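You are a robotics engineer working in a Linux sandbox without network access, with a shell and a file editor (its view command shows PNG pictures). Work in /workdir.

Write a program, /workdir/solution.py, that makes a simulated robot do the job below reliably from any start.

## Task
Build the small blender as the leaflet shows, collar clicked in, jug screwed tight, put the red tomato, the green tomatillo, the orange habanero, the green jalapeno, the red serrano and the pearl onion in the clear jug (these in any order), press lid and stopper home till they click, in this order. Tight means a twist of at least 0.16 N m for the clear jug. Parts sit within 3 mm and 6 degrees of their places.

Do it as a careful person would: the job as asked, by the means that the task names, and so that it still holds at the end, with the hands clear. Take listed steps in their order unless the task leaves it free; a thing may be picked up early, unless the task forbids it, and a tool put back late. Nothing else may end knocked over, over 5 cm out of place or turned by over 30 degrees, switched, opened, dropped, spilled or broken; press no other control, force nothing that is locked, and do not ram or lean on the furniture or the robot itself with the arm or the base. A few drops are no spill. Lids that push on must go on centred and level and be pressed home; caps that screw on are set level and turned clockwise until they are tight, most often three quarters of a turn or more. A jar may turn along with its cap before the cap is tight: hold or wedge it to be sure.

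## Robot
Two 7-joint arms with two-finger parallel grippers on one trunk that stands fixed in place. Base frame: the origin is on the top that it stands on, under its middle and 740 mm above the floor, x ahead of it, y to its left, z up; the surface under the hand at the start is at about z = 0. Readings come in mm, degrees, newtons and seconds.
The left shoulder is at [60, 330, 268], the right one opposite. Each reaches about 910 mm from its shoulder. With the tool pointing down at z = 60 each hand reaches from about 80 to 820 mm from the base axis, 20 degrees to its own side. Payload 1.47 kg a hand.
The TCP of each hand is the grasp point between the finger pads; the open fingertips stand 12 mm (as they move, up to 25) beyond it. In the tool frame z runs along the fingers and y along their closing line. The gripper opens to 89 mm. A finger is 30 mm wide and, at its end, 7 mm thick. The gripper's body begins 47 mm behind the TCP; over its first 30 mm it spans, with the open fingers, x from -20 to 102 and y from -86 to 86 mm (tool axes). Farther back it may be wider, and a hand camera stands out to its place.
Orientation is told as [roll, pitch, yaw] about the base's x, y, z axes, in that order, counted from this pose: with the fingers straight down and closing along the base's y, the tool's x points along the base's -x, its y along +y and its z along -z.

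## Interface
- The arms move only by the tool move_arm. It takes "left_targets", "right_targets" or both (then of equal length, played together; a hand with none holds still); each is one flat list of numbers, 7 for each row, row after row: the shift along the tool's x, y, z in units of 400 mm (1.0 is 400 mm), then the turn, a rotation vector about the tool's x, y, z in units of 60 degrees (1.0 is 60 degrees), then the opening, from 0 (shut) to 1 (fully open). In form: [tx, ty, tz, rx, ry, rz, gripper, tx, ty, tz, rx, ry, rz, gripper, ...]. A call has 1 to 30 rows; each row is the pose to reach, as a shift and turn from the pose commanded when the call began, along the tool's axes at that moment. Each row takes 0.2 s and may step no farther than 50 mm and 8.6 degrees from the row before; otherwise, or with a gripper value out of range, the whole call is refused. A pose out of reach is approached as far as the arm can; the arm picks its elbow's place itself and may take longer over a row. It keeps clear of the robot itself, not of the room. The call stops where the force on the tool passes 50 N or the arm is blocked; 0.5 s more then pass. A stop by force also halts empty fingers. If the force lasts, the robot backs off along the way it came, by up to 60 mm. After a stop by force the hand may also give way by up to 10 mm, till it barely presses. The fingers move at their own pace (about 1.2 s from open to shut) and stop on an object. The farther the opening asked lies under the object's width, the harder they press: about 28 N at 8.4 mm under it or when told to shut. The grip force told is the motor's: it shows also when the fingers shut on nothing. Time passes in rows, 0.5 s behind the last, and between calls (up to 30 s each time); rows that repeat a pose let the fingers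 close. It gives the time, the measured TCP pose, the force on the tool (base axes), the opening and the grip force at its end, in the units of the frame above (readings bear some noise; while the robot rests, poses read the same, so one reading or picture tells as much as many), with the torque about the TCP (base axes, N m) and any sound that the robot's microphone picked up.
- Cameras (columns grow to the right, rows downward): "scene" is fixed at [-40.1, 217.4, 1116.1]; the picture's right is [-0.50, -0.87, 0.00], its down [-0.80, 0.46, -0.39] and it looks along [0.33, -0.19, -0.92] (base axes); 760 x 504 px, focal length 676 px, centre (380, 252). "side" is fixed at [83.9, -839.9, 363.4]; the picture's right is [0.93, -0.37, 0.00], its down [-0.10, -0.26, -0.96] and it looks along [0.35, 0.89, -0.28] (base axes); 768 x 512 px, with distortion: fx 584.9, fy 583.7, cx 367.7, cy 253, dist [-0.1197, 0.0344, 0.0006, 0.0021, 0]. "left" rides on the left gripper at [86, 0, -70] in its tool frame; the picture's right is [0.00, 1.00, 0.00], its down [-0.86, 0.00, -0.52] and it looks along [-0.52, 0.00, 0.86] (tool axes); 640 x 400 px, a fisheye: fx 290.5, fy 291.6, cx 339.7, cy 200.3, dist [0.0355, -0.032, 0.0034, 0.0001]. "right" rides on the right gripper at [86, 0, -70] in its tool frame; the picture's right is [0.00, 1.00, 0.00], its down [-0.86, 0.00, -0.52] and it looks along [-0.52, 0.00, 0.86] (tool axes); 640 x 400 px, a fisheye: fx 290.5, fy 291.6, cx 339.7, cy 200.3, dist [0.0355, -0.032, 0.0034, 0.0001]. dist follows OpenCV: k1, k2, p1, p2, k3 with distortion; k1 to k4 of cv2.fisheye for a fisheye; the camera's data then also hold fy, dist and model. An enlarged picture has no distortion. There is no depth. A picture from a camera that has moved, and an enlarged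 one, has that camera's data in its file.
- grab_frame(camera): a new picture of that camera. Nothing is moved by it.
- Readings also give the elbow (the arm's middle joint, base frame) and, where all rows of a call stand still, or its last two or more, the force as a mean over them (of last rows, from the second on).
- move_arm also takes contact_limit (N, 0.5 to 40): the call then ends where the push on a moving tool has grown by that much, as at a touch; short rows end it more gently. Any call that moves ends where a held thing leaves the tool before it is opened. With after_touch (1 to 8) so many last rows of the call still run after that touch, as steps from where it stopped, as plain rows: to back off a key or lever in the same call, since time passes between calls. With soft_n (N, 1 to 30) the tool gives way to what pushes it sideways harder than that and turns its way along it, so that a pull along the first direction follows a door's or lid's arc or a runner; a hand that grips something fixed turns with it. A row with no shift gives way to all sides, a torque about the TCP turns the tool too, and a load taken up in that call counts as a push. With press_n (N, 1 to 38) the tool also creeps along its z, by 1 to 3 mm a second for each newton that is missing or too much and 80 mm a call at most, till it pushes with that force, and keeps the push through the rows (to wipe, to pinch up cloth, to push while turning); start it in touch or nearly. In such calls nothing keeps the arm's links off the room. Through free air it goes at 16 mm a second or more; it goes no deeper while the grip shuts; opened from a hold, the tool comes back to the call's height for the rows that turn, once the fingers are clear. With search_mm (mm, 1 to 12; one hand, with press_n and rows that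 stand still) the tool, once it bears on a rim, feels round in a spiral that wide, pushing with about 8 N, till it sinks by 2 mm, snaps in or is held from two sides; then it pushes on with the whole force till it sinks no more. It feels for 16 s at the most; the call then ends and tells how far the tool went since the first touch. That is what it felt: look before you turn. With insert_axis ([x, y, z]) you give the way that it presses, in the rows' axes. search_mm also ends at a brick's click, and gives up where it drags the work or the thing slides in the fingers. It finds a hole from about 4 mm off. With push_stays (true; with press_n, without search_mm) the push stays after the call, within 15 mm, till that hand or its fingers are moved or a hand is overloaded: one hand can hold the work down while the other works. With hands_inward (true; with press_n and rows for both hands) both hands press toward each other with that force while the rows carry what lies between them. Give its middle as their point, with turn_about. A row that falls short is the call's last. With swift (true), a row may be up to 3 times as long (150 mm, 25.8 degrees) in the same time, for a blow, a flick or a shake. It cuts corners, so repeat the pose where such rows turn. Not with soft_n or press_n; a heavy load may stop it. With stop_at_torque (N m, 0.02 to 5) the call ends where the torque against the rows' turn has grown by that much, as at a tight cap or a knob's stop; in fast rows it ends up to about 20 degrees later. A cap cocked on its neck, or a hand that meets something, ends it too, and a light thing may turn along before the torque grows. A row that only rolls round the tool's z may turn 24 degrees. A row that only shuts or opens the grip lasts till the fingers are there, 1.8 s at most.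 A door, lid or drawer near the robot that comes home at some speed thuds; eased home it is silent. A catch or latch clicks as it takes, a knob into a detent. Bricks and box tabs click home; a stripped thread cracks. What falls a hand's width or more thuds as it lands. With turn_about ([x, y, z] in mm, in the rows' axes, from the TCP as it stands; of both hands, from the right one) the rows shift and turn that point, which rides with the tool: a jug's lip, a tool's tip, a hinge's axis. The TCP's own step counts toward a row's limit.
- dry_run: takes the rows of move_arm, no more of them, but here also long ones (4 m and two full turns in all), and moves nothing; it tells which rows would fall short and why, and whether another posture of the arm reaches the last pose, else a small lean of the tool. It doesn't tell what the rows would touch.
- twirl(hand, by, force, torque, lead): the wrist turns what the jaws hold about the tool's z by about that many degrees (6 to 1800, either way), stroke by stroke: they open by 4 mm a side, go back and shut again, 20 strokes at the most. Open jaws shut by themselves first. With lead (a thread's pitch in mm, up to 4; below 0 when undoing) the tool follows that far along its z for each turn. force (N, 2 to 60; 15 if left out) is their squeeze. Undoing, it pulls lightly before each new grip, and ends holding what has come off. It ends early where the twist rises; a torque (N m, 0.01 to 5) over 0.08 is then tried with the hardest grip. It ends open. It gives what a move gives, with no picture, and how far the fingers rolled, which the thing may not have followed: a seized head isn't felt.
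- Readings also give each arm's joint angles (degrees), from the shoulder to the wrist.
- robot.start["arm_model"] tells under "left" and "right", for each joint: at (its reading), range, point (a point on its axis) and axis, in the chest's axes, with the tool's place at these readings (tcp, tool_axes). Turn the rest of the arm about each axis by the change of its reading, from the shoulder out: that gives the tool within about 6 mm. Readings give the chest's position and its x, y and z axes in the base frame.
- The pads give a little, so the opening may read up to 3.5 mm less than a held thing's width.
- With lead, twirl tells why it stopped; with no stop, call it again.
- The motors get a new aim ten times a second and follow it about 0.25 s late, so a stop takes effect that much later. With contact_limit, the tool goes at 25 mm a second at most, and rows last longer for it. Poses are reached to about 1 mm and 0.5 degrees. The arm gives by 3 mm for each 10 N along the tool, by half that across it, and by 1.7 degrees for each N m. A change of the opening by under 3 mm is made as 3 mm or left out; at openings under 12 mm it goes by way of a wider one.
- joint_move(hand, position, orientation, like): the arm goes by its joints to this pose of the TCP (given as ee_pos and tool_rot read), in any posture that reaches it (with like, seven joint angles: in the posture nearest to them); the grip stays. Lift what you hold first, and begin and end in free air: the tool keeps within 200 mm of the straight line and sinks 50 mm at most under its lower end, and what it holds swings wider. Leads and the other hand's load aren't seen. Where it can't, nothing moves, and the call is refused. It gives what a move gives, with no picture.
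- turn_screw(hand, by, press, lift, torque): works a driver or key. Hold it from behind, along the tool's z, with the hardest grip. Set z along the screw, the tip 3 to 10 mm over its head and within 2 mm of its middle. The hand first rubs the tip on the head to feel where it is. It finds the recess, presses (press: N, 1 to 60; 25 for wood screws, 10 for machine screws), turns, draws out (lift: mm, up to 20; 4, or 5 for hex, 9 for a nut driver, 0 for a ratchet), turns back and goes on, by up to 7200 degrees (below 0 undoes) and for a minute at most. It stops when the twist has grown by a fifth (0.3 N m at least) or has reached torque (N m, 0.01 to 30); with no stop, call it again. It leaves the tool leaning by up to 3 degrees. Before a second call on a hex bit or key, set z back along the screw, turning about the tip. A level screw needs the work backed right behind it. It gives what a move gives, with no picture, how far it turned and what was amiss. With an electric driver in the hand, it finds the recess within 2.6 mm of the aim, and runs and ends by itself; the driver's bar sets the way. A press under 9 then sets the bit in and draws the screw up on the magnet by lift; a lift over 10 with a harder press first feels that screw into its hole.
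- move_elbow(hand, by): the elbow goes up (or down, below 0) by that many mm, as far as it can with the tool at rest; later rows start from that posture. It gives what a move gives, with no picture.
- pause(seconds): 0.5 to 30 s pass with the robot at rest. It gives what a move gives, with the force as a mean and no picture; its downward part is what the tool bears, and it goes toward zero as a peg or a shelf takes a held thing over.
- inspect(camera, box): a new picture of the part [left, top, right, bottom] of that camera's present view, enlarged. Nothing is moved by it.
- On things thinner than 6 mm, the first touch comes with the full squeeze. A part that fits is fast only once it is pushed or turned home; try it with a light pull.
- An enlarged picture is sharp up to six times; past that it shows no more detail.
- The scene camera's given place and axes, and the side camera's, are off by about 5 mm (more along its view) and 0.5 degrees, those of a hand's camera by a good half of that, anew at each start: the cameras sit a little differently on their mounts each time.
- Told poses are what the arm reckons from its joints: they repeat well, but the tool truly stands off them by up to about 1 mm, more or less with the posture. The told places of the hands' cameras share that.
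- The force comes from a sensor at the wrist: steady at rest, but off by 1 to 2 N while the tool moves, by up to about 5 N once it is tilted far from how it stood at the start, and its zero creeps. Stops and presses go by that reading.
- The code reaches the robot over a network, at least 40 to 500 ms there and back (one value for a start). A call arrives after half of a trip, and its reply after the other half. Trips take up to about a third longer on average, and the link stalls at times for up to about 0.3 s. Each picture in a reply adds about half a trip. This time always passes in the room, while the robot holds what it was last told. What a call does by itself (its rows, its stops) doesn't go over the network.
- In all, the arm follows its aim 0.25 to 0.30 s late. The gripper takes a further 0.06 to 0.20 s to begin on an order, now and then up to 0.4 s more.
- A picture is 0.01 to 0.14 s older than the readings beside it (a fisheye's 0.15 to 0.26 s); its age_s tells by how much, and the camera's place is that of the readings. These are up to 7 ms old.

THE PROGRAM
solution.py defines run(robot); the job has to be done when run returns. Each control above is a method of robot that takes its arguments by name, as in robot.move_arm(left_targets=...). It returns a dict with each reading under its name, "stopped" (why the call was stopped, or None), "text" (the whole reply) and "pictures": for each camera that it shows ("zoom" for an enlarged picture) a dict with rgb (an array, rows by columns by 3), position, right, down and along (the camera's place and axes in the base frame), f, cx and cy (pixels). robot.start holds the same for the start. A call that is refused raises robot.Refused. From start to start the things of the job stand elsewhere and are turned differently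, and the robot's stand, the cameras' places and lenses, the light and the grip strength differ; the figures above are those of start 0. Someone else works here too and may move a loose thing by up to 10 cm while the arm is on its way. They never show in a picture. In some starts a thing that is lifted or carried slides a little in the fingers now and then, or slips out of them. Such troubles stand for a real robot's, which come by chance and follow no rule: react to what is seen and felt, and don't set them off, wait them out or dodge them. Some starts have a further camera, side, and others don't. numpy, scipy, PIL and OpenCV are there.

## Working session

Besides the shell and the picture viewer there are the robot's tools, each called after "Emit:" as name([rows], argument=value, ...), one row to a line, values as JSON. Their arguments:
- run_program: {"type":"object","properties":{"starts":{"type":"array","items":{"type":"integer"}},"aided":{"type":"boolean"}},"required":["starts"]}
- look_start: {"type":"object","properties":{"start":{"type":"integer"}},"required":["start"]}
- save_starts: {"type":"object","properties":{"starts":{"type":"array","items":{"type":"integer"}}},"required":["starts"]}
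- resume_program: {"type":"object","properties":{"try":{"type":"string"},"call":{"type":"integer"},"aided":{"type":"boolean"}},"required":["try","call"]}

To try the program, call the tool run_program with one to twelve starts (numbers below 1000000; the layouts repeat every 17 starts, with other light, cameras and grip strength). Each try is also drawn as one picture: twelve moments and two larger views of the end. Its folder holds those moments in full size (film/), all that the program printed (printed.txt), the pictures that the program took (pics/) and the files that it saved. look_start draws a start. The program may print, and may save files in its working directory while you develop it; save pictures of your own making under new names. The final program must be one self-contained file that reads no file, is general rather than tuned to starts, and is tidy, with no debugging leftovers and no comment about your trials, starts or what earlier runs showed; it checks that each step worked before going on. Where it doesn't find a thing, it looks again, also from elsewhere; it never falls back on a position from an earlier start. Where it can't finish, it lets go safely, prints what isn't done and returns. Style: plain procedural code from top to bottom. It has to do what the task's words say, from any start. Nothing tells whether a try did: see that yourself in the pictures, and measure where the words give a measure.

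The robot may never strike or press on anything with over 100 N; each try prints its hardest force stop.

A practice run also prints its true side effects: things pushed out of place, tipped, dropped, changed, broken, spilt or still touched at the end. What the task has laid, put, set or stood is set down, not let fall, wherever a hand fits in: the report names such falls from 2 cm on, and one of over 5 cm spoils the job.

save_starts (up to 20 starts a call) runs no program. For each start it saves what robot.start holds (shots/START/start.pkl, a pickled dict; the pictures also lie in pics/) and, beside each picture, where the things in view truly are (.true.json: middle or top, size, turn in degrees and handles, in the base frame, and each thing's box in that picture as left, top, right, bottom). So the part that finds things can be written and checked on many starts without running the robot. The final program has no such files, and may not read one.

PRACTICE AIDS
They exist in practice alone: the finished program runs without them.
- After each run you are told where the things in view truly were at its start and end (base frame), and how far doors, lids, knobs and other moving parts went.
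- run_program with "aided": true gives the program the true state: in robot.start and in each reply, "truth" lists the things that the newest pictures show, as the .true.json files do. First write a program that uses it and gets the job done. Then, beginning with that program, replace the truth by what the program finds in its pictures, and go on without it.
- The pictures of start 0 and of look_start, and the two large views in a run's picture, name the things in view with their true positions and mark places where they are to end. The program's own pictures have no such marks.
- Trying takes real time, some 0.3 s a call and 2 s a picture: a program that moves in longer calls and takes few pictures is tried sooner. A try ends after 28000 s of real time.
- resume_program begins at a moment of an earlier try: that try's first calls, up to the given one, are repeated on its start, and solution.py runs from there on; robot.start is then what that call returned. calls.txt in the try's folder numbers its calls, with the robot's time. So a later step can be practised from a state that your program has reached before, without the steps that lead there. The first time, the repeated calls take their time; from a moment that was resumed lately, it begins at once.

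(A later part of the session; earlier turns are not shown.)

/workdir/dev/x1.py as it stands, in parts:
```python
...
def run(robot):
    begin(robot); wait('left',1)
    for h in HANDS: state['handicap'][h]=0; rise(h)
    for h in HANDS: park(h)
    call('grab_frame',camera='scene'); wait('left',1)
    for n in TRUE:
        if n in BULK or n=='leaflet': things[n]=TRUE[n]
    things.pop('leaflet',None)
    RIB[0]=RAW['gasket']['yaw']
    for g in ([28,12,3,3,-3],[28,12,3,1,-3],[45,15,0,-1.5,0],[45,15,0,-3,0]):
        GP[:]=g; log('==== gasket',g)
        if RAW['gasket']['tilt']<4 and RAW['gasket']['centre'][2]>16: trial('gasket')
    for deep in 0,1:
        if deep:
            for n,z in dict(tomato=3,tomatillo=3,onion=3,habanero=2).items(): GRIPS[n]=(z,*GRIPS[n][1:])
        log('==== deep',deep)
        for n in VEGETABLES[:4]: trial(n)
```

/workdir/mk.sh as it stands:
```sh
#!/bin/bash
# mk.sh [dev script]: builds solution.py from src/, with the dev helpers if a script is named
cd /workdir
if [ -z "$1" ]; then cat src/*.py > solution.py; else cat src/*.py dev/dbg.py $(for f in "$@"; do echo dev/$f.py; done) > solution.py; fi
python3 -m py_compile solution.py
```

```bash
cd /workdir && cat src/e_sight.py
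```

```text
# ---------------------------------------------------------------- measuring things where they lie

def tipped(angle, count):
    """No tilt, and a tilt by that angle in each of count directions."""
    return [np.eye(4)] + [turn(carry(turn(Z, way), X), angle) for way in np.arange(count) * 360 / count]


def resting_poses(name, place):
    """The poses in which a part may rest at a spotted place."""
    x, y = place[:2, 3]
    if name == "jug":
        return [shift(x, y, 54) @ turn(Z, bearing(place[:3, 0]) + yaw) @ turn(Y, lean) @ turn(Z, roll) @ shift(0, 0, -75)
                for yaw in range(-15, 16, 3) for lean in (85, 90) for roll in (-60, 60)]
    feet, tilts = {"motor": ((0, -6, 6), tipped(0, 0)), "rotor": ((7,), tipped(30, 12)),
                   "gasket": ((16, 8, 0), tipped(20, 8))}.get(name, ((8, 0), tipped(7, 6)))
    return [shift(x, y, foot + 12) @ tilt @ shift(0, 0, -12) for tilt in tilts for foot in feet]


def measure(name, poses, view, reach=15, rise=4):
    """A part's pose from its edges, starting from the first and the likeliest of the poses, and its support."""
    lean = {"motor": 0.3, "blender": 0.3, "collar": 4, "rotor": 4, "gasket": 3, "jug": 3}.get(name, 1.5)
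    spread = [3, 3, rise, lean, lean, 6 if name == "jug" else 0.01]
    coarse = 1.6 if name == "jug" else 1
    starts = [search_edges(name, pose, view, reach * coarse, max(1.5, reach / 30) * coarse) for pose in poses]
    starts = starts[:1] + sorted(starts[1:], key=lambda start: -start[0])[:7]
    fits = [fit_edges(name, pose, [view], spread, 2.5 * coarse) for _, pose in starts]
    return max(fits, key=lambda fit: fit[1] - 0.008 * min(slant(fit[0]), 10))


def find_tabs(view, belief):
    """Turns the collar's pose to where its tabs show, by their edges and by having the colour of its rim.

    The belief tells how well earlier pictures bore out each degree of half a turn.
    """
    def colours(points):
        return sample(softened(view, 1.3), project(view, carry(pose, points)))

    pose = things["collar"] @ turn(Z, -bearing(things["collar"][:3, 0]))
    rim = np.median(colours(np.insert(oval(27), 2, 20, axis=1)[None]), axis=(0, 1))
    tabs = [(x, y, 7) for x in (-35, -32, 32, 35) for y in (-2, 2)]
    differences = colours([carry(turn(Z, yaw), tabs) for yaw in range(180)]) - rim
    alike = np.exp(-3 * np.linalg.norm(differences - 0.8 * differences.mean(-1, keepdims=True), axis=-1)).mean(1)
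    edges = np.prod([find_slots(edge, pose, view) for edge in ("tab left", "tab right", "tab end")], axis=0)
    state["tabs"] = belief * (np.cbrt(edges) * alike + 0.02)
    things["collar"] = pose @ turn(Z, state["tabs"].argmax())


def middle_of(name):
    return carry(things[name], Z * {"motor": 92, "jug": 75}.get(name, 12))


def breadth(name):
    return 100 if name == "jug" else max(x + radius for x, radius, _, _ in BULK[name])


def borne_out(name, support):
    return support > {"motor": 0.6, "jug": 0.38}.get(name, 0.5)


def promise(name, score, place):
    """A spotted place's score, less where the blender or the leaflet stands or where the thing was missed before."""
    misses = sum(thing == name and np.linalg.norm(point[:2] - place[:2, 3]) < 25 for thing, point in state["missed"])
    on_blender = name != "motor" and "motor" in things and np.linalg.norm(place[:2, 3] - things["motor"][:2, 3]) < 65
    x, y, _ = relative(things["leaflet"], place)[:3, 3] if name != "leaflet" and "leaflet" in things else -X
    return score - 0.1 * misses - (on_blender or (x > 0 and abs(y) < 250))


def sight(name, hand, point, reach):
    """Looks for a loose thing within reach of a point, from where the hand is; true if it was found."""
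    view = close_view(hand, point, reach + breadth(name) + 15)
    found = [(promise(name, score, place) - np.linalg.norm(place[:2, 3] - point[:2]) / 1000, place)
             for score, place in spot(name, [view], point, reach)]
    for score, place in sorted(found, key=lambda item: -item[0])[:3]:
        if score < (0.5 if name in VEGETABLES and reach > 20 else 0.35):
            break
        if name in VEGETABLES:
            things[name] = placed(place, [*place[:2, 3], 8])
            return True
        pose, support = measure(name, resting_poses(name, place), view)
        if borne_out(name, support):
            things[name] = pose
            if name == "collar":
                find_tabs(view, 1)
            return True
    return False


def sight_closely(name, hand):
    """Measures a thing from just above it; false if it isn't where it was."""
    if name in VEGETABLES:
        return sight(name, hand, middle_of(name), 15)
    view = close_view(hand, middle_of(name), breadth(name) + 22)
    others = [] if name == "jug" else resting_poses(name, shift(middle_of(name)))
    pose, support = measure(name, [things[name], *others], view, 7)
    if not borne_out(name, support):
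        return False
    things[name] = pose
    if name == "collar":
        find_tabs(view, state["tabs"])
    return True


def look_at(point, hands, distance, aside=0, lean=15):
    """Takes one of the hands to where its camera looks steeply down on a point; gives that hand."""
    options = [option(hand, [viewpoint(point, bearing(point - shoulder(hand)) + off, pitch, distance)], FULL_OPENING,
                      ((off - aside) / 40) ** 2 + ((pitch - lean) / 10) ** 2 + np.linalg.norm(point - shoulder(hand)) / 200)
               for hand in hands for off in range(-90, 91, 15) for pitch in (-5, 5, 15, 25)]
    way = start_on(options)
    return way and way["hand"]


def survey(aside=0):
    """Looks over the whole table and notes, for each loose thing, the places where it may lie."""
    views = []
    for hand, side in zip(HANDS, (1, -1)):
        for x, y in (390, 430), (210, 470), (270, 90):
            if look_at(np.array([x, side * y + aside, 0.0]), [hand], 540, aside):
                views.append(wide_view(hand))
    for name in (name for name in LOOKS if name not in state["built"][1:]):
        found = [(promise(name, *item), item[1]) for item in spot(name, views, np.array([360, -60]), np.array([290, 760]))]
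        found = sorted((item for item in found if item[0] > 0), key=lambda item: -item[0])
        state["leads"][name] = [place[:3, 3] for score, place in found if score > 0.3]
        if found and name not in things:
            things[name] = resting_poses(name, found[0][1])[0] if name in MODELS else found[0][1]


def locate(name):
    """Finds a loose thing: where it was last seen, where else it may be, and then by searching the table afresh."""
    for aside in 0, 50, -50:
        if aside:
            survey(aside)
        points = [middle_of(name)] if name in things and not aside else []
        points += [lead for lead in state["leads"][name][:4] if all(np.linalg.norm(lead - point) > 60 for point in points)]
        for point in points:
            hand = look_at(point, HANDS, 420, aside)
            if hand and sight(name, hand, point, 110):
                return
    raise Trouble(f"the {name} wasn't found")


def calibrate(hand):
    """Finds how a camera truly sits on its hand, by viewing the motor from three sides; true if it worked."""
    centre = middle_of("motor")
    outward = bearing(centre - shoulder(hand))
    options = []
    for lean in 0, 10, 20, -10:
        tilt = shift(centre) @ turn(carry(turn(Z, outward), Y), -lean) @ shift(-centre)
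        for spread in 100, 80, 60:
            for off in -30, 0, 30:
                path = [tilt @ viewpoint(centre, outward + off + side * spread, 0, 155) for side in (-1, 0, 1)]
                options.append(option(hand, [above(hand, path[0]), *path], FULL_OPENING, abs(lean) / 8 + (100 - spread) / 8))
    way = start_on(options)
    views, poses, mount = [], [], state["mount"][hand]
    for pose in way["path"][1:] if way else []:
        move(hand, pose)
        views.append(close_view(hand, centre, 80))
        pose, support = measure("motor", resting_poses("motor", shift(centre)), views[-1])
        if not borne_out("motor", support):
            return False
        poses.append(pose)
    if not way or solve_mount(views, poses) > 0.8:
        state["mount"][hand] = mount
        return False
    poses = [measure("motor", [shift(*centre[:2], 0)], view)[0] for view in views]
    slots = sum(find_slots("slots", pose, view) for pose, view in zip(poses, views))
    things["motor"] = shift(*np.mean(poses, axis=0)[:2, 3], 0) @ turn(Z, slots.argmax())
    return True


def axis_point(height):
    return np.array([*things["motor"][:2, 3], height])


def move_blender(by):
    things.update({part: shift(by[:2], 0) @ things[part] for part in state["built"] if part in things})


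def sight_blender(hand, reach):
    """Measures the blender within reach of where it stood, and moves its parts there; gives the picture, if it shows."""
    MODELS["blender"] = blender_model()
    top, tall = MODELS["blender"]["rings"][0][1], "jug" in state["built"]
    view = close_view(hand, axis_point(top - 30 * tall), 70 + 25 * tall + reach)
    starts = [things["motor"], search_edges("blender", things["motor"], view, reach, 2.5)[1]]
    pose, support = measure("blender", starts, view, 4.5, 0.7)
    if support < 0.45:
        return None
    by = carry(pose, Z * top) - axis_point(top)
    if reach < 20 or np.linalg.norm(by[:2]) > 4:
        move_blender(by)
    return dict(view, top=carry(pose, Z * top))


def find_blender(hands):
    """Looks for the blender with one of the hands, which are empty, and measures it from close by; gives that hand."""
    height = 200 if "jug" in state["built"] else 100
    for aside in 0, 50, -50:
        hand = look_at(axis_point(height), hands, 360, aside)
        if hand and sight_blender(hand, 120):
            if "collar" not in state["built"]:
                found = calibrate(hand)
            else:
                found = look_at(axis_point(height), [hand], height + 70, aside) and sight_blender(hand, 8)
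            if found:
                return hand
    raise Trouble("the blender wasn't found again")


def sight_load(hand):
    """Measures how a part lies in the fingers."""
    name, held = state["held"][hand]
    view = close_view(hand, carry(tool(hand) @ held, 12 * Z), breadth(name) + 20)
    starts = [view["tool"] @ held, *(search_edges(name, shift(0, 0, -sunk) @ view["tool"] @ held, view, 15, 1.5)[1]
                                     for sunk in (0, 4, 8))]
    pose, support = measure(name, starts, view, 3, 2)
    if support > 0.35:
        state["held"][hand] = name, relative(view["tool"], pose)


def side_views(helper):
    """Two pictures of what hangs over the collar, from different sides, each set right by the collar's place in it."""
    views, headings = [], []
    for _ in range(4):
        options = [option(helper, [viewpoint(axis_point(150), heading, pitch, distance)], FULL_OPENING,
                          distance / 100 + sum(20 * np.cos(np.radians(heading - seen)) ** 4 for seen in headings),
                          heading=heading)
                   for heading in range(0, 360, 15) for pitch in (-25, -35, 85) for distance in (260, 330)]
        way = start_on(options)
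        blender = way and sight_blender(helper, 20)
        if blender:
            view = close_view(helper, axis_point(185), 105)
            views.append(dict(view, tool=shift(112 * Z - blender["top"]) @ view["tool"]))
            headings.append(way["heading"])
        elif way:
            state["tried"].append(way)
        if len(views) == 2:
            break
    park(helper)
    return [dict(view, tool=shift(axis_point(0)) @ view["tool"]) for view in views]


def locate_foot(pose, views):
    """The jug's pose with its foot where the sight lines to it cross, and how far they pass each other."""
    for reach, step in (9, 0.5), (3, 0.2):
        feet = np.array([search_edges("jug's foot", pose, view, reach, step)[1][:3, 3] for view in views])
        lines = unit(feet - [eye(view)[:3, 3] for view in views])
        across = np.eye(3) - lines[:, None] * lines[..., None]
        pose = placed(pose, np.linalg.solve(across.sum(0), np.einsum("nij,nj->i", across, feet)))
    return pose, np.linalg.norm(np.einsum("nij,nj->ni", across, feet - pose[:3, 3]), axis=1).sum()


def sight_hanging_jug(hand):
    """The other hand measures how the held jug hangs over the collar; true if it could."""
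    guess = tool(hand) @ state["held"][hand][1]
    things["jug"], state["busy"] = guess, hand
    try:
        views = side_views(other(hand))
    finally:
        del things["jug"]
        state["busy"] = None
    if len(views) < 2:
        return False
    starts = [guess @ shift(0, 0, 149) @ tilt @ shift(0, 0, -149) for tilt in tipped(2.5, 6) + tipped(6, 12)]
    pose, support = max((fit_edges("jug", start, views, [3, 3, 3, 3, 3, 6], 4) for start in starts), key=lambda fit: fit[1])
    pose, gap = locate_foot(pose, views)
    if support < 0.25 or gap > 1.5:
        return False
    state["held"][hand] = "jug", relative(tool(hand), pose)
    return True
```

```bash
cd /workdir && cat src/g_place.py src/h_run.py
```

```text
# ---------------------------------------------------------------- setting in place

# Heights over the table of a part's foot: when let go, when just clear of its seat, and while it is lined up.
SEATS = {"collar": (93, 106, 135), "rotor": (86, 104, 135), "gasket": (112, 128, 148), "jug": (109, 115, 130),
         "lid": (247, 257, 315), "stopper": (266, 278, 305)}
RIM_HEIGHT = 254


def seat_for(name, held, yaw):
    """The tool's pose when a thing is where it is to be let go.

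    The fingers don't fit into the collar, so the gasket's free side is dipped down to its seat.
    """
    if name in VEGETABLES:
        return shift(axis_point(RIM_HEIGHT - 29)) @ downward(yaw)
    centre = axis_point(SEATS[name][0])
    pose = shift(centre) @ turn(Z, yaw + bearing(things["motor"][:3, 0])) @ np.linalg.inv(held)
    if name == "gasket":
        free = unit(pose[:3, 1] * [1, 1, 0]) * np.sign(held[1, 3])
        pose = shift(centre - 22.7 * free) @ turn(np.cross(Z, free), 13) @ shift(24 * free - centre) @ pose
    return pose


def orbited(pose, by):
    centre = axis_point(pose[2, 3])
    return shift(centre) @ turn(Z, by) @ shift(-centre) @ pose


def ways_to_seat(name, hand, held):
    options, height = [], 270 if name in ("collar", "rotor", "gasket") else TRAVEL_HEIGHT
    for yaw in (0, 180) if name == "collar" else range(0, 360, 15):
        pose = seat_for(name, held, yaw)
        hover = shift(0, 0, 90 if name in VEGETABLES else SEATS[name][2] - SEATS[name][0]) @ pose
        path = [above(hand, hover, height), hover, pose] + [orbited(pose, by) for by in (-35, -70) if name == "jug"]
        options.append(option(hand, path, GRIPS[name][1], yaw=yaw))
    return options


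def bring(name, hand, checked):
    """Carries a thing over its seat, and gives the way taken and the tool's pose for letting go, or None.

    With checked, the other hand has just measured the blender, so it may be hidden from this one.
    """
    way = start_on(ways_to_seat(name, hand, state["held"][hand][1]), state["built"])
    before = axis_point(0)
    if not way or not (name == "jug" or sight_blender(hand, 110) or checked):
        return None
    if np.linalg.norm(axis_point(0) - before) > 5 or not move(hand, way["path"][1]):
        return None
    state["tried"].append(way)
    if not (sight_hanging_jug(hand) if name == "jug" else sight_blender(hand, 5) or checked):
        return None
    if name not in (*VEGETABLES, "jug"):
        sight_load(hand)
    return seat_for(name, state["held"][hand][1], way["yaw"])


def feel_in(name, hand, height):
    """Slides a part round a widening spiral under a light push until the tool has sunk below that height."""
    axes, centre = tool(hand)[:3, :3], carry(np.linalg.inv(tool(hand)), axis_point(SEATS[name][0]))
    angles = np.arange(73) * np.pi / 6
    offsets = 0.1 * angles[:, None] * np.transpose([np.cos(angles), np.sin(angles), 0 * angles]) @ axes
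    wiggles = 7 * np.sin(0.8 * angles) * (name == "collar")
    for first in range(0, 72, 6):
        if tool(hand)[2, 3] < height:
            break
        rows = [row(hand, shift(offsets[i] - offsets[first]) @ turn(axes[2], wiggles[i] - wiggles[first]))
                for i in range(first + 1, first + 7)]
        play(hand, rows, turn_about=centre.tolist(), insert_axis=(-axes[2]).tolist(), press_n=2, soft_n=3)
    return tool(hand)[2, 3] < height


def lower(name, hand, goal):
    """Lowers a thing into its place, feeling for the way in if it lands on an edge; true once it is in."""
    if name in VEGETABLES:
        move(hand, shift(0, 0, 60) @ goal)
        touch(hand, goal, 4)
        return tool(hand)[2, 3] < goal[2, 3] + 15
    rest, clear, _ = SEATS[name]
    state["heard"] = ""
    settle(hand, shift(0, 0, clear - rest) @ goal)
    if not touch(hand, shift(0, 0, rest - clear - 6) @ tool(hand)):
        return False
    if name == "gasket":
        return tool(hand)[2, 3] < goal[2, 3] + 5
    if not feel_in(name, hand, goal[2, 3] + (1.7 if name == "jug" else 2.5)):
        return False
    return name != "jug" or catch_thread(hand)


def release(name, hand):
    """Lets go of a thing that is in its place."""
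    if name in VEGETABLES:
        let_go(hand, state["opening"][hand] + 6)
    else:
        yaw = bearing((tool(hand) @ state["held"][hand][1])[:3, 0])
        things[name] = shift(axis_point(SEATS[name][0] - 1)) @ turn(Z, yaw)
        nudge(hand, 0.5 * Z)
        let_go(hand, GRIPS[name][1] + {"gasket": 3.5, "jug": 22}.get(name, 11))
    state["built"].append(name)


def put_in(name):
    """Takes a thing to its place in the blender and lets go of it there; gives the hand, still at that place."""
    for _ in range(5):
        try:
            hand = pick_up(name)
            for attempt in range(3):
                if attempt:
                    find_blender([other(hand)])
                    slide_back([other(hand)])
                goal = bring(name, hand, attempt > 0)
                if goal is not None and lower(name, hand, goal):
                    release(name, hand)
                    return hand
            put_back(hand)
        except Slipped:
            hand = next(hand for hand in HANDS if state["held"][hand])
            fall = (tool(hand) @ state["held"][hand][1])[:2, 3]
            if name in VEGETABLES and np.linalg.norm(fall - axis_point(0)[:2]) < 25:
                release(name, hand)
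                return hand
            state["leads"][name] = [np.array([*place, 20]) for place in (fall, state["origin"][:2, 3])]
            back_off(name, hand)
    raise Trouble(f"the {name} didn't get into its place")


def sight_gasket(hand):
    """Looks into the collar and gives the gasket's pose."""
    for aside in 0, 50, -50:
        view = look_at(axis_point(100), [hand], 170, aside, 5) and sight_blender(hand, 8)
        if view:
            hanging = [shift(axis_point(106)) @ tilt @ shift(0, 0, -2) for tilt in tipped(12, 8)[1:]]
            pose, support = measure("gasket", [shift(axis_point(100)), *hanging], view, 1.5, 1.5)
            if support > 0.3:
                return pose
        else:
            find_blender([hand])
    raise Trouble("the gasket doesn't show in the collar")


def tamp_gasket(pose):
    """Presses the raised side of a hanging gasket down with the corner of one fingertip; gives the hand."""
    options = []
    for aside in range(-75, 76, 15):
        for side in 1, -1:
            tip = (shift(axis_point(103)) @ turn(Z, bearing(-pose[:3, 2]) + aside - side * 90)
                   @ shift(-2.5, side * 29.5, 0) @ downward(0, 35) @ shift(15, 0, -tip_reach(12)))
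            options += [option(hand, [above(hand, tip), shift(0, 0, 40) @ tip, tip], 12, (aside / 15) ** 2) for hand in HANDS]
    way = start_on(options, state["built"])
    if not way:
        raise Trouble("the gasket hangs out of reach")
    hand, (_, over, tip) = way["hand"], way["path"]
    state["tried"].append(way)
    set_opening(hand, 12)
    move(hand, over)
    settle(hand, shift(0, 0, 15) @ tip)
    touch(hand, tip, 8)
    move(hand, over, 8)
    withdraw(hand)
    return hand


def press_home(name, hand, height, opening):
    """Presses a part's face at that height down with the fingertips, harder step by step, until it clicks."""
    heading = bearing(tool(hand)[:3, 0])
    nudge(hand, 30 * Z, pace=10)
    set_opening(hand, opening)
    for off in 0, 40, -40:
        pose = shift(axis_point(height + tip_reach(opening))) @ downward(heading + off)
        move(hand, shift(0, 0, 28) @ pose)
        settle(hand, shift(0, 0, 8) @ pose)
        touch(hand, shift(0, 0, -2) @ pose)
        for push in range(6, 37, 5):
            wait(hand, 4, press_n=push, soft_n=2)
            if "snap" in state["heard"] or "click" in state["heard"]:
                return withdraw(hand)
        nudge(hand, 28 * Z, pace=5)
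    raise Trouble(f"the {name} didn't click home")


# ---------------------------------------------------------------- screwing the jug on

def twist(hand):
    """The torque with which the jug resists a clockwise turn, in N m, plus the sensor's offset."""
    lever = (tool(hand)[:3, 3] - axis_point(RIM_HEIGHT)) / 1000
    return (read(hand, "ft_torque") + np.cross(lever, force(hand)))[2]


def orbit(hand, by, **options):
    """Turns the held jug about its axis while pressing it down lightly; gives how far the hand turned."""
    start = tool(hand)
    up, count = start[2, :3], int(abs(by) / 4.01) + 1
    rows = [row(hand, turn(up, by * min(i / count, 1))) for i in range(1, count + 4)]
    centre = carry(np.linalg.inv(start), axis_point(112))
    play(hand, rows, turn_about=centre.tolist(), insert_axis=(-up).tolist(), press_n=2, **options)
    return rotation_of(tool(hand) @ np.linalg.inv(start))[2]


def catch_thread(hand):
    """Gives the jug a first part turn and tries it with a light pull; true if the thread holds it."""
    turned = sum(orbit(hand, -20, soft_n=2, stop_at_torque=0.2) for _ in range(3))
    pose = tool(hand)
    if touch(hand, shift(0, 0, 7) @ pose, 4):
        move(hand, pose, 2, hold=1)
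        return True
    move(hand, orbited(tool(hand), -turned / 2))
    move(hand, orbited(tool(hand), -turned / 2))
    return False


def rim_pinch(around, heading):
    return things["jug"] @ turn(Z, around) @ shift(49.8, 0, 147.3) @ turn(Y, 5) @ downward(heading)


def stroke(hand):
    """Pinches the jug's wall and turns it clockwise as far as the arm goes; true once it is tight.

    It is tight when the twist is well over what is asked and grows no more, as the motor unit begins to turn along.
    """
    wait(hand)
    offset, rest, turned, twists = twist(hand), force(hand), 0, [0]
    if not 3 < set_opening(hand, 0) < 9:
        return False
    while turned < (130 if twists[-1] < 0.1 else 160) and len(twists) < 45:
        if twists[-1] < 0.1 and np.linalg.norm((force(hand) - rest)[:2]) > 3:
            wait(hand, 4, soft_n=1)
        by = orbit(hand, -10 if twists[-1] < 0.1 else -3)
        things["jug"] = shift(0, 0, max(by / 55, 104 - things["jug"][2, 3])) @ orbited(things["jug"], by)
        turned -= by
        twists.append(twist(hand) - offset)
        if min(twists[-2:]) > 0.38 or (min(twists[-4:]) > 0.22 and twists[-1] < twists[-4] + 0.03):
            return True
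    return False


def screw_tight():
    """Turns the jug clockwise by its rim, stroke by stroke, until the twist shows that it is tight."""
    for _ in range(7):
        options = []
        for around in range(40, 321, 20):
            for heading in 90, -90:
                pose = rim_pinch(around, heading)
                path = [shift(0, 0, 70) @ pose, *(orbited(pose, -by) for by in range(0, 141, 35))]
                options += [option(hand, [above(hand, path[0]), *path], 30, pinch=(around, heading)) for hand in HANDS]
        way = start_on(options, state["built"])
        hand, before = way and way["hand"], axis_point(0)
        if not (way and sight_blender(hand, 110) and np.linalg.norm(axis_point(0) - before) < 10
                and move(hand, way["path"][1]) and sight_blender(hand, 8)):
            find_blender(HANDS)
            continue
        set_opening(hand, 30)
        settle(hand, shift(0, 0, 25) @ rim_pinch(*way["pinch"]), 0.6)
        tight = not touch(hand, rim_pinch(*way["pinch"])) and stroke(hand)
        set_opening(hand, 30)
        withdraw(hand)
        if tight:
            things["jug"][2, 3] = 104
            return
    raise Trouble("the jug didn't come tight")


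# ---------------------------------------------------------------- the job

def get_bearings():
    """Finds the things, and sets both cameras right."""
    for hand in HANDS:
        rise(hand)
    survey()
    state["stand"] = things.get("motor")
    locate("motor")
    for attempt in range(9):
        waiting = sorted(filter(state["handicap"].get, HANDS), key=lambda hand: distance_out(hand, things["motor"]))
        if len(waiting) < 2:
            slide_back(HANDS)
        if not waiting:
            break
        hand = waiting[-1] if attempt % 3 == 2 else waiting[0]
        if calibrate(hand):
            state["handicap"][hand] = 0
        else:
            locate("motor")
    if len(waiting) == 2:
        raise Trouble("the motor unit couldn't be measured")
    locate("jug")


def fit_collar():
    press_home("collar", put_in("collar"), 97, 6)


def fit_rotor():
    withdraw(put_in("rotor"))


def fit_gasket():
    hand = put_in("gasket")
    nudge(hand, 40 * Z, pace=8)
    withdraw(hand)
    state["tried"].clear()
    for _ in range(7):
        pose = sight_gasket(hand)
        if slant(pose) < 6 and pose[2, 3] < 102.5:
            return
        hand = tamp_gasket(pose)
    raise Trouble("the gasket wouldn't lie flat")


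def fit_jug():
    withdraw(put_in("jug"))
    screw_tight()


def add_vegetable(name):
    withdraw(put_in(name))


def fit_lid():
    press_home("lid", put_in("lid"), 260, 62)


def fit_stopper():
    press_home("stopper", put_in("stopper"), 290, 6)


def run(robot):
    begin(robot)
    steps = [("looking the table over", get_bearings), ("clicking the collar in", fit_collar),
             ("setting the rotor in", fit_rotor), ("laying the gasket in", fit_gasket), ("screwing the jug on", fit_jug),
             *((f"putting the {name} in", lambda name=name: add_vegetable(name)) for name in VEGETABLES),
             ("pressing the lid home", fit_lid), ("pressing the stopper home", fit_stopper)]
    try:
        while steps:
            state["tried"].clear()
            steps[0][1]()
            steps.pop(0)
        print("The blender is built, filled and closed.")
    except (Trouble, robot.Refused) as trouble:
        print(f"Stopped because {trouble}. Not done: {', '.join(what for what, _ in steps)}.")
    for hand in HANDS:
        if state["held"][hand]:
            put_back(hand)
        park(hand)
```

```bash
cd /workdir && cat dev/dbg.py dev/res.py dev/ed.py; cat src/b_view.py
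```

```text
# ======== dev only
import sys,pickle,time
sys.path.insert(0,'/workdir/dev')
from gt import true_poses, truth_file, TN
np.set_printoptions(precision=2,suppress=True,linewidth=200)
import builtins
def log(*a):
    with open('log.txt','a') as f: builtins.print(*a,file=f)
LOG=[]; TRUE={}; TAG=['']; RAW={}
_call=call
DRIFT={}; VERB=[0]
class _Proxy:
    def __init__(s,r): s.r=r; s.Refused=r.Refused; s.start=r.start
    def __getattr__(s,name):
        def f(**k):
            r=getattr(s.r,name)(**k)
            t=r.get('truth')
            if t:
                t=t['things'] if isinstance(t,dict) else t
                TRUE.update(true_poses(t)); RAW.update({TN.get(x['name'],x['name']):x for x in t}); now={TN.get(x['name']) for x in t}
            if 'left_ee_pos' not in r: return r
            state['reading']=r
            quiet=r['stopped'] and (('contact_limit' in k and 'force on th' in r['stopped']) or ('left the tool' in r['stopped'] and not any(state['held'].values())))
            if (r['stopped'] and not quiet) or 'out of reach' in r['text'] or r.get('heard'):
                log(f"      [{name} t={r['time_s']} stop={str(r['stopped'])[:70]} reach={'out of reach' in r['text']} heard={r.get('heard')}]")
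            for h in HANDS:
                if not state['held'][h]: continue
                n=state['held'][h][0]
                if not t or n not in now: continue
                rel=carry(np.linalg.inv(tool(h)),RAW[n]['centre']); key=(h,n,id(state['origin']))
                if key not in DRIFT: DRIFT[key]=REL0.get(h,rel)
                if np.linalg.norm(rel-DRIFT[key])>(3.5 if n=='jug' else 1.9) or VERB[0]:
                    log(f"{r['time_s']:6.0f}       DRIFT {n} {name} {TAG[-1]} z={tool(h)[2,3]:.0f} by {(rel-DRIFT[key]).round(1)} w={read(h,'grip_width')} f={read(h,'grasp_force')}"); DRIFT[key]=rel
            return r
        return f
REL0={}
_has_hold=has_hold
def has_hold(hand,name):
    if not state['held'][hand] and name in RAW: REL0[hand]=carry(np.linalg.inv(tool(hand)),RAW[name]['centre']); log(f"{state['reading']['time_s']:6.0f}       gripped {name} w={read(hand,'grip_width')} f={read(hand,'grasp_force')} rel {REL0[hand].round(1)}")
    return _has_hold(hand,name)
def call(name,**k):
    if not isinstance(state['robot'],_Proxy): state['robot']=_Proxy(state['robot'])
    return _call(name,**k)
def keep(v,tag,**k):
    d=dict(v); d['rgb']=cv2.imencode('.png',np.ascontiguousarray(v['rgb']))[1]; d.update(tag=tag,true=dict(TRUE),raw=dict(RAW),mount=state['mount'][v['hand']].copy(),width=float(read(v['hand'],'grip_width')),**k)
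    with open('views.pkl','ab') as f: pickle.dump(d,f)
    return v
def start_no():
    import os
    return int(os.getcwd().split('start')[-1])
# resume helper (dev only): dev/res_cfg.py gives RES_RUN, RES_STEP and optionally body()
def restore(robot,run_,step):
    with open(f'/workdir/runs/{run_}/states.pkl','rb') as f:
        while True:
            n,t,s,th=pickle.load(f)
            if n.strip()==step: break
    state.update(s); state.update(robot=robot,reading=robot.start); things.clear(); things.update(th)
    wait('left',1)
def rest(step):
    order=['fit_collar','fit_rotor','fit_gasket','fit_jug','screw_tight']+['add_vegetable '+v for v in VEGETABLES]+['fit_lid','fit_stopper']
    for s in order[order.index(step):]:
        if s=='screw_tight' and step!=s: continue
        f,*a=s.split(); state['tried'].clear(); globals()[f](*a)
    for h in HANDS: park(h)
def sub(path, old, new):
    s=open('/workdir/src/'+path).read()
    assert s.count(old)==1, (path, s.count(old), old)
    open('/workdir/src/'+path,'w').write(s.replace(old,new))
def func(path, name, new):
    """replace top-level function by new text"""
    import re
    s=open('/workdir/src/'+path).read()
    a=s.index('\ndef '+name+'(')+1
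    m=re.search(r'\n\n\n',s[a:]); b=a+m.start()+1 if m else len(s)
    new=new.strip('\n')
    open('/workdir/src/'+path,'w').write(s[:a]+(new+'\n'+s[b:] if new else s[b+2:]))


# ---------------------------------------------------------------- pictures

def as_view(picture, hand):
    """A picture with its camera's pose in the frame of the tool that carries it."""
    camera = shift(picture["position"])
    camera[:3, :3] = np.transpose([picture["right"], picture["down"], picture["along"]])
    return dict(picture, hand=hand, tool=tool(hand), camera=relative(tool(hand), camera),
                width=float(read(hand, "grip_width")), load=state["held"][hand])


def eye(view):
    return view["tool"] @ state["mount"][view["hand"]] @ view["camera"]


def project(view, points):
    x, y, z = np.moveaxis(carry(np.linalg.inv(eye(view)), points), -1, 0)
    if view.get("model") == "fisheye":
        off = np.hypot(x, y) + 1e-9
        angle = np.minimum(np.arctan2(off, z), 1.4)
        scale = angle * np.polyval([*view["dist"][::-1], 1], angle ** 2) / off
    else:
        scale = 1 / np.maximum(z, 1)
    return np.stack([view["cx"] + view["f"] * x * scale, view["cy"] + view.get("fy", view["f"]) * y * scale], -1)


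def wide_view(hand):
    wait(hand, 2)
    return as_view(call("grab_frame", camera=hand)["pictures"][hand], hand)


def close_view(hand, point, radius):
    """An enlarged picture of what lies within a radius of a point."""
    wait(hand, 2)
    lens = dict(state["lens"][hand], tool=tool(hand))
    corners = project(lens, point + radius * np.array([(1, 0), (-1, 0), (0, 1), (0, -1)]) @ eye(lens)[:3, :2].T)
    size = np.array(lens["rgb"].shape[1::-1])
    first = np.clip(corners.min(0), 0, size - 40)
    box = np.hstack([first, np.clip(corners.max(0), first + 40, size)])
    return as_view(call("inspect", camera=hand, box=box.round().astype(int).tolist())["pictures"]["zoom"], hand)


def viewpoint(point, heading, pitch, distance):
    """The tool pose from which the hand's camera looks straight at a point."""
    pose = downward(heading, pitch)
    return placed(pose, point - carry(pose, np.array([86, 0, -70]) + distance * np.array([-0.517, 0, 0.856])))
```

```bash
cd /workdir && sed -i "s/RIB\[0\]=RAW\['gasket'\]\['yaw'\]$/RIB[0]=RAW['gasket']['yaw']+90/" dev/x1.py && grep -n "RIB" dev/x1.py && cat dev/log.py | head -80 && ./mk.sh log x1
```

```text
6:    return [(turn(Z,h)@shift(tx,s*21.3,z)@downward(0,p)@shift(dx,0,dz-tip_reach(5.7)),0) for h in range(0,360,15) for s in(1,-1) if abs(wrap(bearing(things['gasket'][:3,0])+h+90*s-RIB[0],180))<16]
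7:RIB=[90]
31:    RIB[0]=RAW['gasket']['yaw']+90
# logging wrappers (dev only)
import functools,traceback
def T(): return state['reading']['time_s']
def _mid(n,P): return carry(P,[0,0,{'jug':75,'motor':92}.get(n,12)])
def _err(n,P):
    n={'blender':'motor'}.get(n,n)
    if n not in TRUE or P is None: return ''
    t=RAW[n]
    if n=='jug': return f"ctr-err {carry(P,[23,0,74.7])-t['centre']} yaw {wrap(bearing(P[:,0])-t['yaw']):.0f} tilt {slant(P):.1f}/{t['tilt']}"
    return f"err {_mid(n,P)-_mid(n,TRUE[n])} tilt {slant(P):.1f}/{t['tilt']}"+(f" yaw {wrap(bearing(P[:,0])-t['yaw'],180):.0f}" if n in('collar','motor','jalapeno','serrano') else '')
def _tr(n):
    t=RAW.get(n); return f"TRUE {n} {t['centre']} yaw {t['yaw']} tilt {t['tilt']} z {t['foot_top_z']}" if t and 'centre' in t else ''
def logged(name,before=None,after=None):
    f=globals()[name]
    @functools.wraps(f)
    def g(*a,**k):
        TAG.append(name+' '+' '.join(x for x in a if isinstance(x,str)))
        if before: before(*a,**k)
        try: r=f(*a,**k)
        finally: tag=TAG.pop()
        if after:
            try: s=after(r,*a,**k)
            except Exception as e: s=f'logerr {e!r}'
            if s is not None: log(f"{T():6.0f} {'  '*(len(TAG)-1)}{tag}: {s}")
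        return r
    globals()[name]=g
NV=[0]
def _keep(r,*a,**k):
    NV[0]+=1; keep(r,TAG[-1],no=NV[0],things={k:v.copy() for k,v in things.items()},t=T())
logged('close_view',after=_keep); logged('wide_view',after=_keep)
logged('survey',after=lambda r,*a:' '.join(f"{n[:4]}:"+','.join('%d'%np.linalg.norm((p-_mid(n,TRUE[n]))[:2]) for p in L[:2]) for n,L in sorted(state['leads'].items()) if n in TRUE and n!='leaflet'))
logged('measure',after=lambda r,n,*a,**k:f"#{NV[0]} sup {r[1]:.2f} {_err(n,r[0])}")
logged('sight',after=lambda r,n,*a,**k:f"#{NV[0]} {r} {_err(n,things.get(n))}" if n in VEGETABLES or not r else None)
logged('sight_closely'); logged('sight_load'); logged('sight_blender')
logged('solve_mount',after=lambda r,*a:f"{r:.2f}")
logged('calibrate',after=lambda r,h:f"{r} {_err('motor',things['motor'])}")
logged('swing',after=lambda r,h,p,j:None if r else f'refused {p[:3,3]} {j}')
logged('reaches',after=lambda r,*a:None if r else 'falls short')
logged('start_on',after=lambda r,o,*a:'NO WAY of %d'%len(o) if not r else (f"{r['hand']} total {r['total']:.1f} { {k:r[k] for k in r if k in ('yaw','pinch')} } z-axis {r['path'][-1][:3,2]} x-axis {r['path'][-1][:3,0]}" if len(r['path'])>1 else None))
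logged('take',after=lambda r,n,h,g:f"{r} w={read(h,'grip_width')} f={read(h,'grasp_force')} {_tr(n)}")
logged('touch',after=lambda r,h,g,*a:f"{r} short {tool(h)[:3,3]-g[:3,3]} F {force(h)} "+(str((tool(h)@state['held'][h][1])[:3,3]-axis_point(0))+_tr(state['held'][h][0]) if state['held'][h] else ''))
logged('orbit',after=lambda r,h,by,**k:f"{r:.0f} tw {twist(h):.2f} F {force(h).round(1)} z {tool(h)[2,3]:.1f} rel {(RAW['jug']['yaw']-RAW['motor']['yaw'])%360:.0f} m {RAW['motor']['yaw']} {RAW['motor']['centre'][:2]} foot {RAW['jug']['foot_top_z'][0]} tilt {RAW['jug']['tilt']}")
for _n in('bring','lower','catch_thread'): logged(_n,after=lambda r,*a:str(r is not None and r is not False))
logged('back_off',before=lambda n,h:log('BACKOFF',T(),n,tool(h)[:3,3],read(h,'grip_width'),read(h,'grasp_force'),_tr(n))); logged('find_blender',after=lambda r,*a:str(r)); logged('sight_gasket',after=lambda r,*a:f'z {r[2,3]:.1f} tilt {slant(r):.1f} '+_tr('gasket')); logged('feel_in',before=lambda n,h,z:RAW.__setitem__('_t',(T(),tool(h)[:3,3])),after=lambda r,n,h,z:None if T()==RAW['_t'][0] else f'{r} took {T()-RAW["_t"][0]:.0f}s by {tool(h)[:3,3]-RAW["_t"][1]} '+_tr(n)); logged('tamp_gasket',after=lambda r,*a:_tr('gasket')); logged('stroke',before=lambda h:log('offset',round(twist(h),3)),after=lambda r,*a:f'{r}'); logged('pick_up'); logged('locate')
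logged('put_in',after=lambda r,n:_tr(n)); logged('press_home',after=lambda r,n,*a:_tr(n)); logged('screw_tight',after=lambda r:_tr('jug')+_tr('gasket'))
def _snap(n):
    def b(*a,**k):
        with open('states.pkl','ab') as f: pickle.dump((n+' '+' '.join(x for x in a if isinstance(x,str)),T(),{k:v for k,v in state.items() if k not in('robot','reading')},dict(things)),f)
    return b
for _n in('fit_collar','fit_rotor','fit_gasket','fit_jug','screw_tight','add_vegetable','fit_lid','fit_stopper'): logged(_n,before=_snap(_n),after=lambda r,*a:'done '+' | '.join(_tr(n) for n in state['built'][-1:]))
def _jugerr(h):
    P=tool(h)@state['held'][h][1]
    return f"{_err('jug',P)} foot {P[:3,3]-axis_point(0)} motor {_err('motor',things['motor'])} {_tr('jug')}"
logged('sight_hanging_jug',before=lambda h:log('   before',_jugerr(h)),after=lambda r,h:f'{r} '+_jugerr(h))
logged('travel',after=lambda r,h,p,j:None if r else 'NO TRAVEL')
logged('slide_back',before=lambda h:RAW.__setitem__('_t',(T(),)),after=lambda r,*a:None if T()==RAW['_t'][0] else 'SLID '+_tr('motor'))
logged('locate_foot',after=lambda r,p,v:f'gap {r[1]:.2f} moved {r[0][:3,3]-p[:3,3]}')
logged('squeeze_gently',after=lambda r,h,w,n:None if n>10 else f"TIGHTEN {w:.1f} -> {read(h,'grip_width')} f {read(h,'grasp_force')}")
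logged('settle',after=lambda r,h,g,*a:f"foot {(tool(h)@state['held'][h][1])[:3,3]-axis_point(0)}" if state['held'][h] else None)
```

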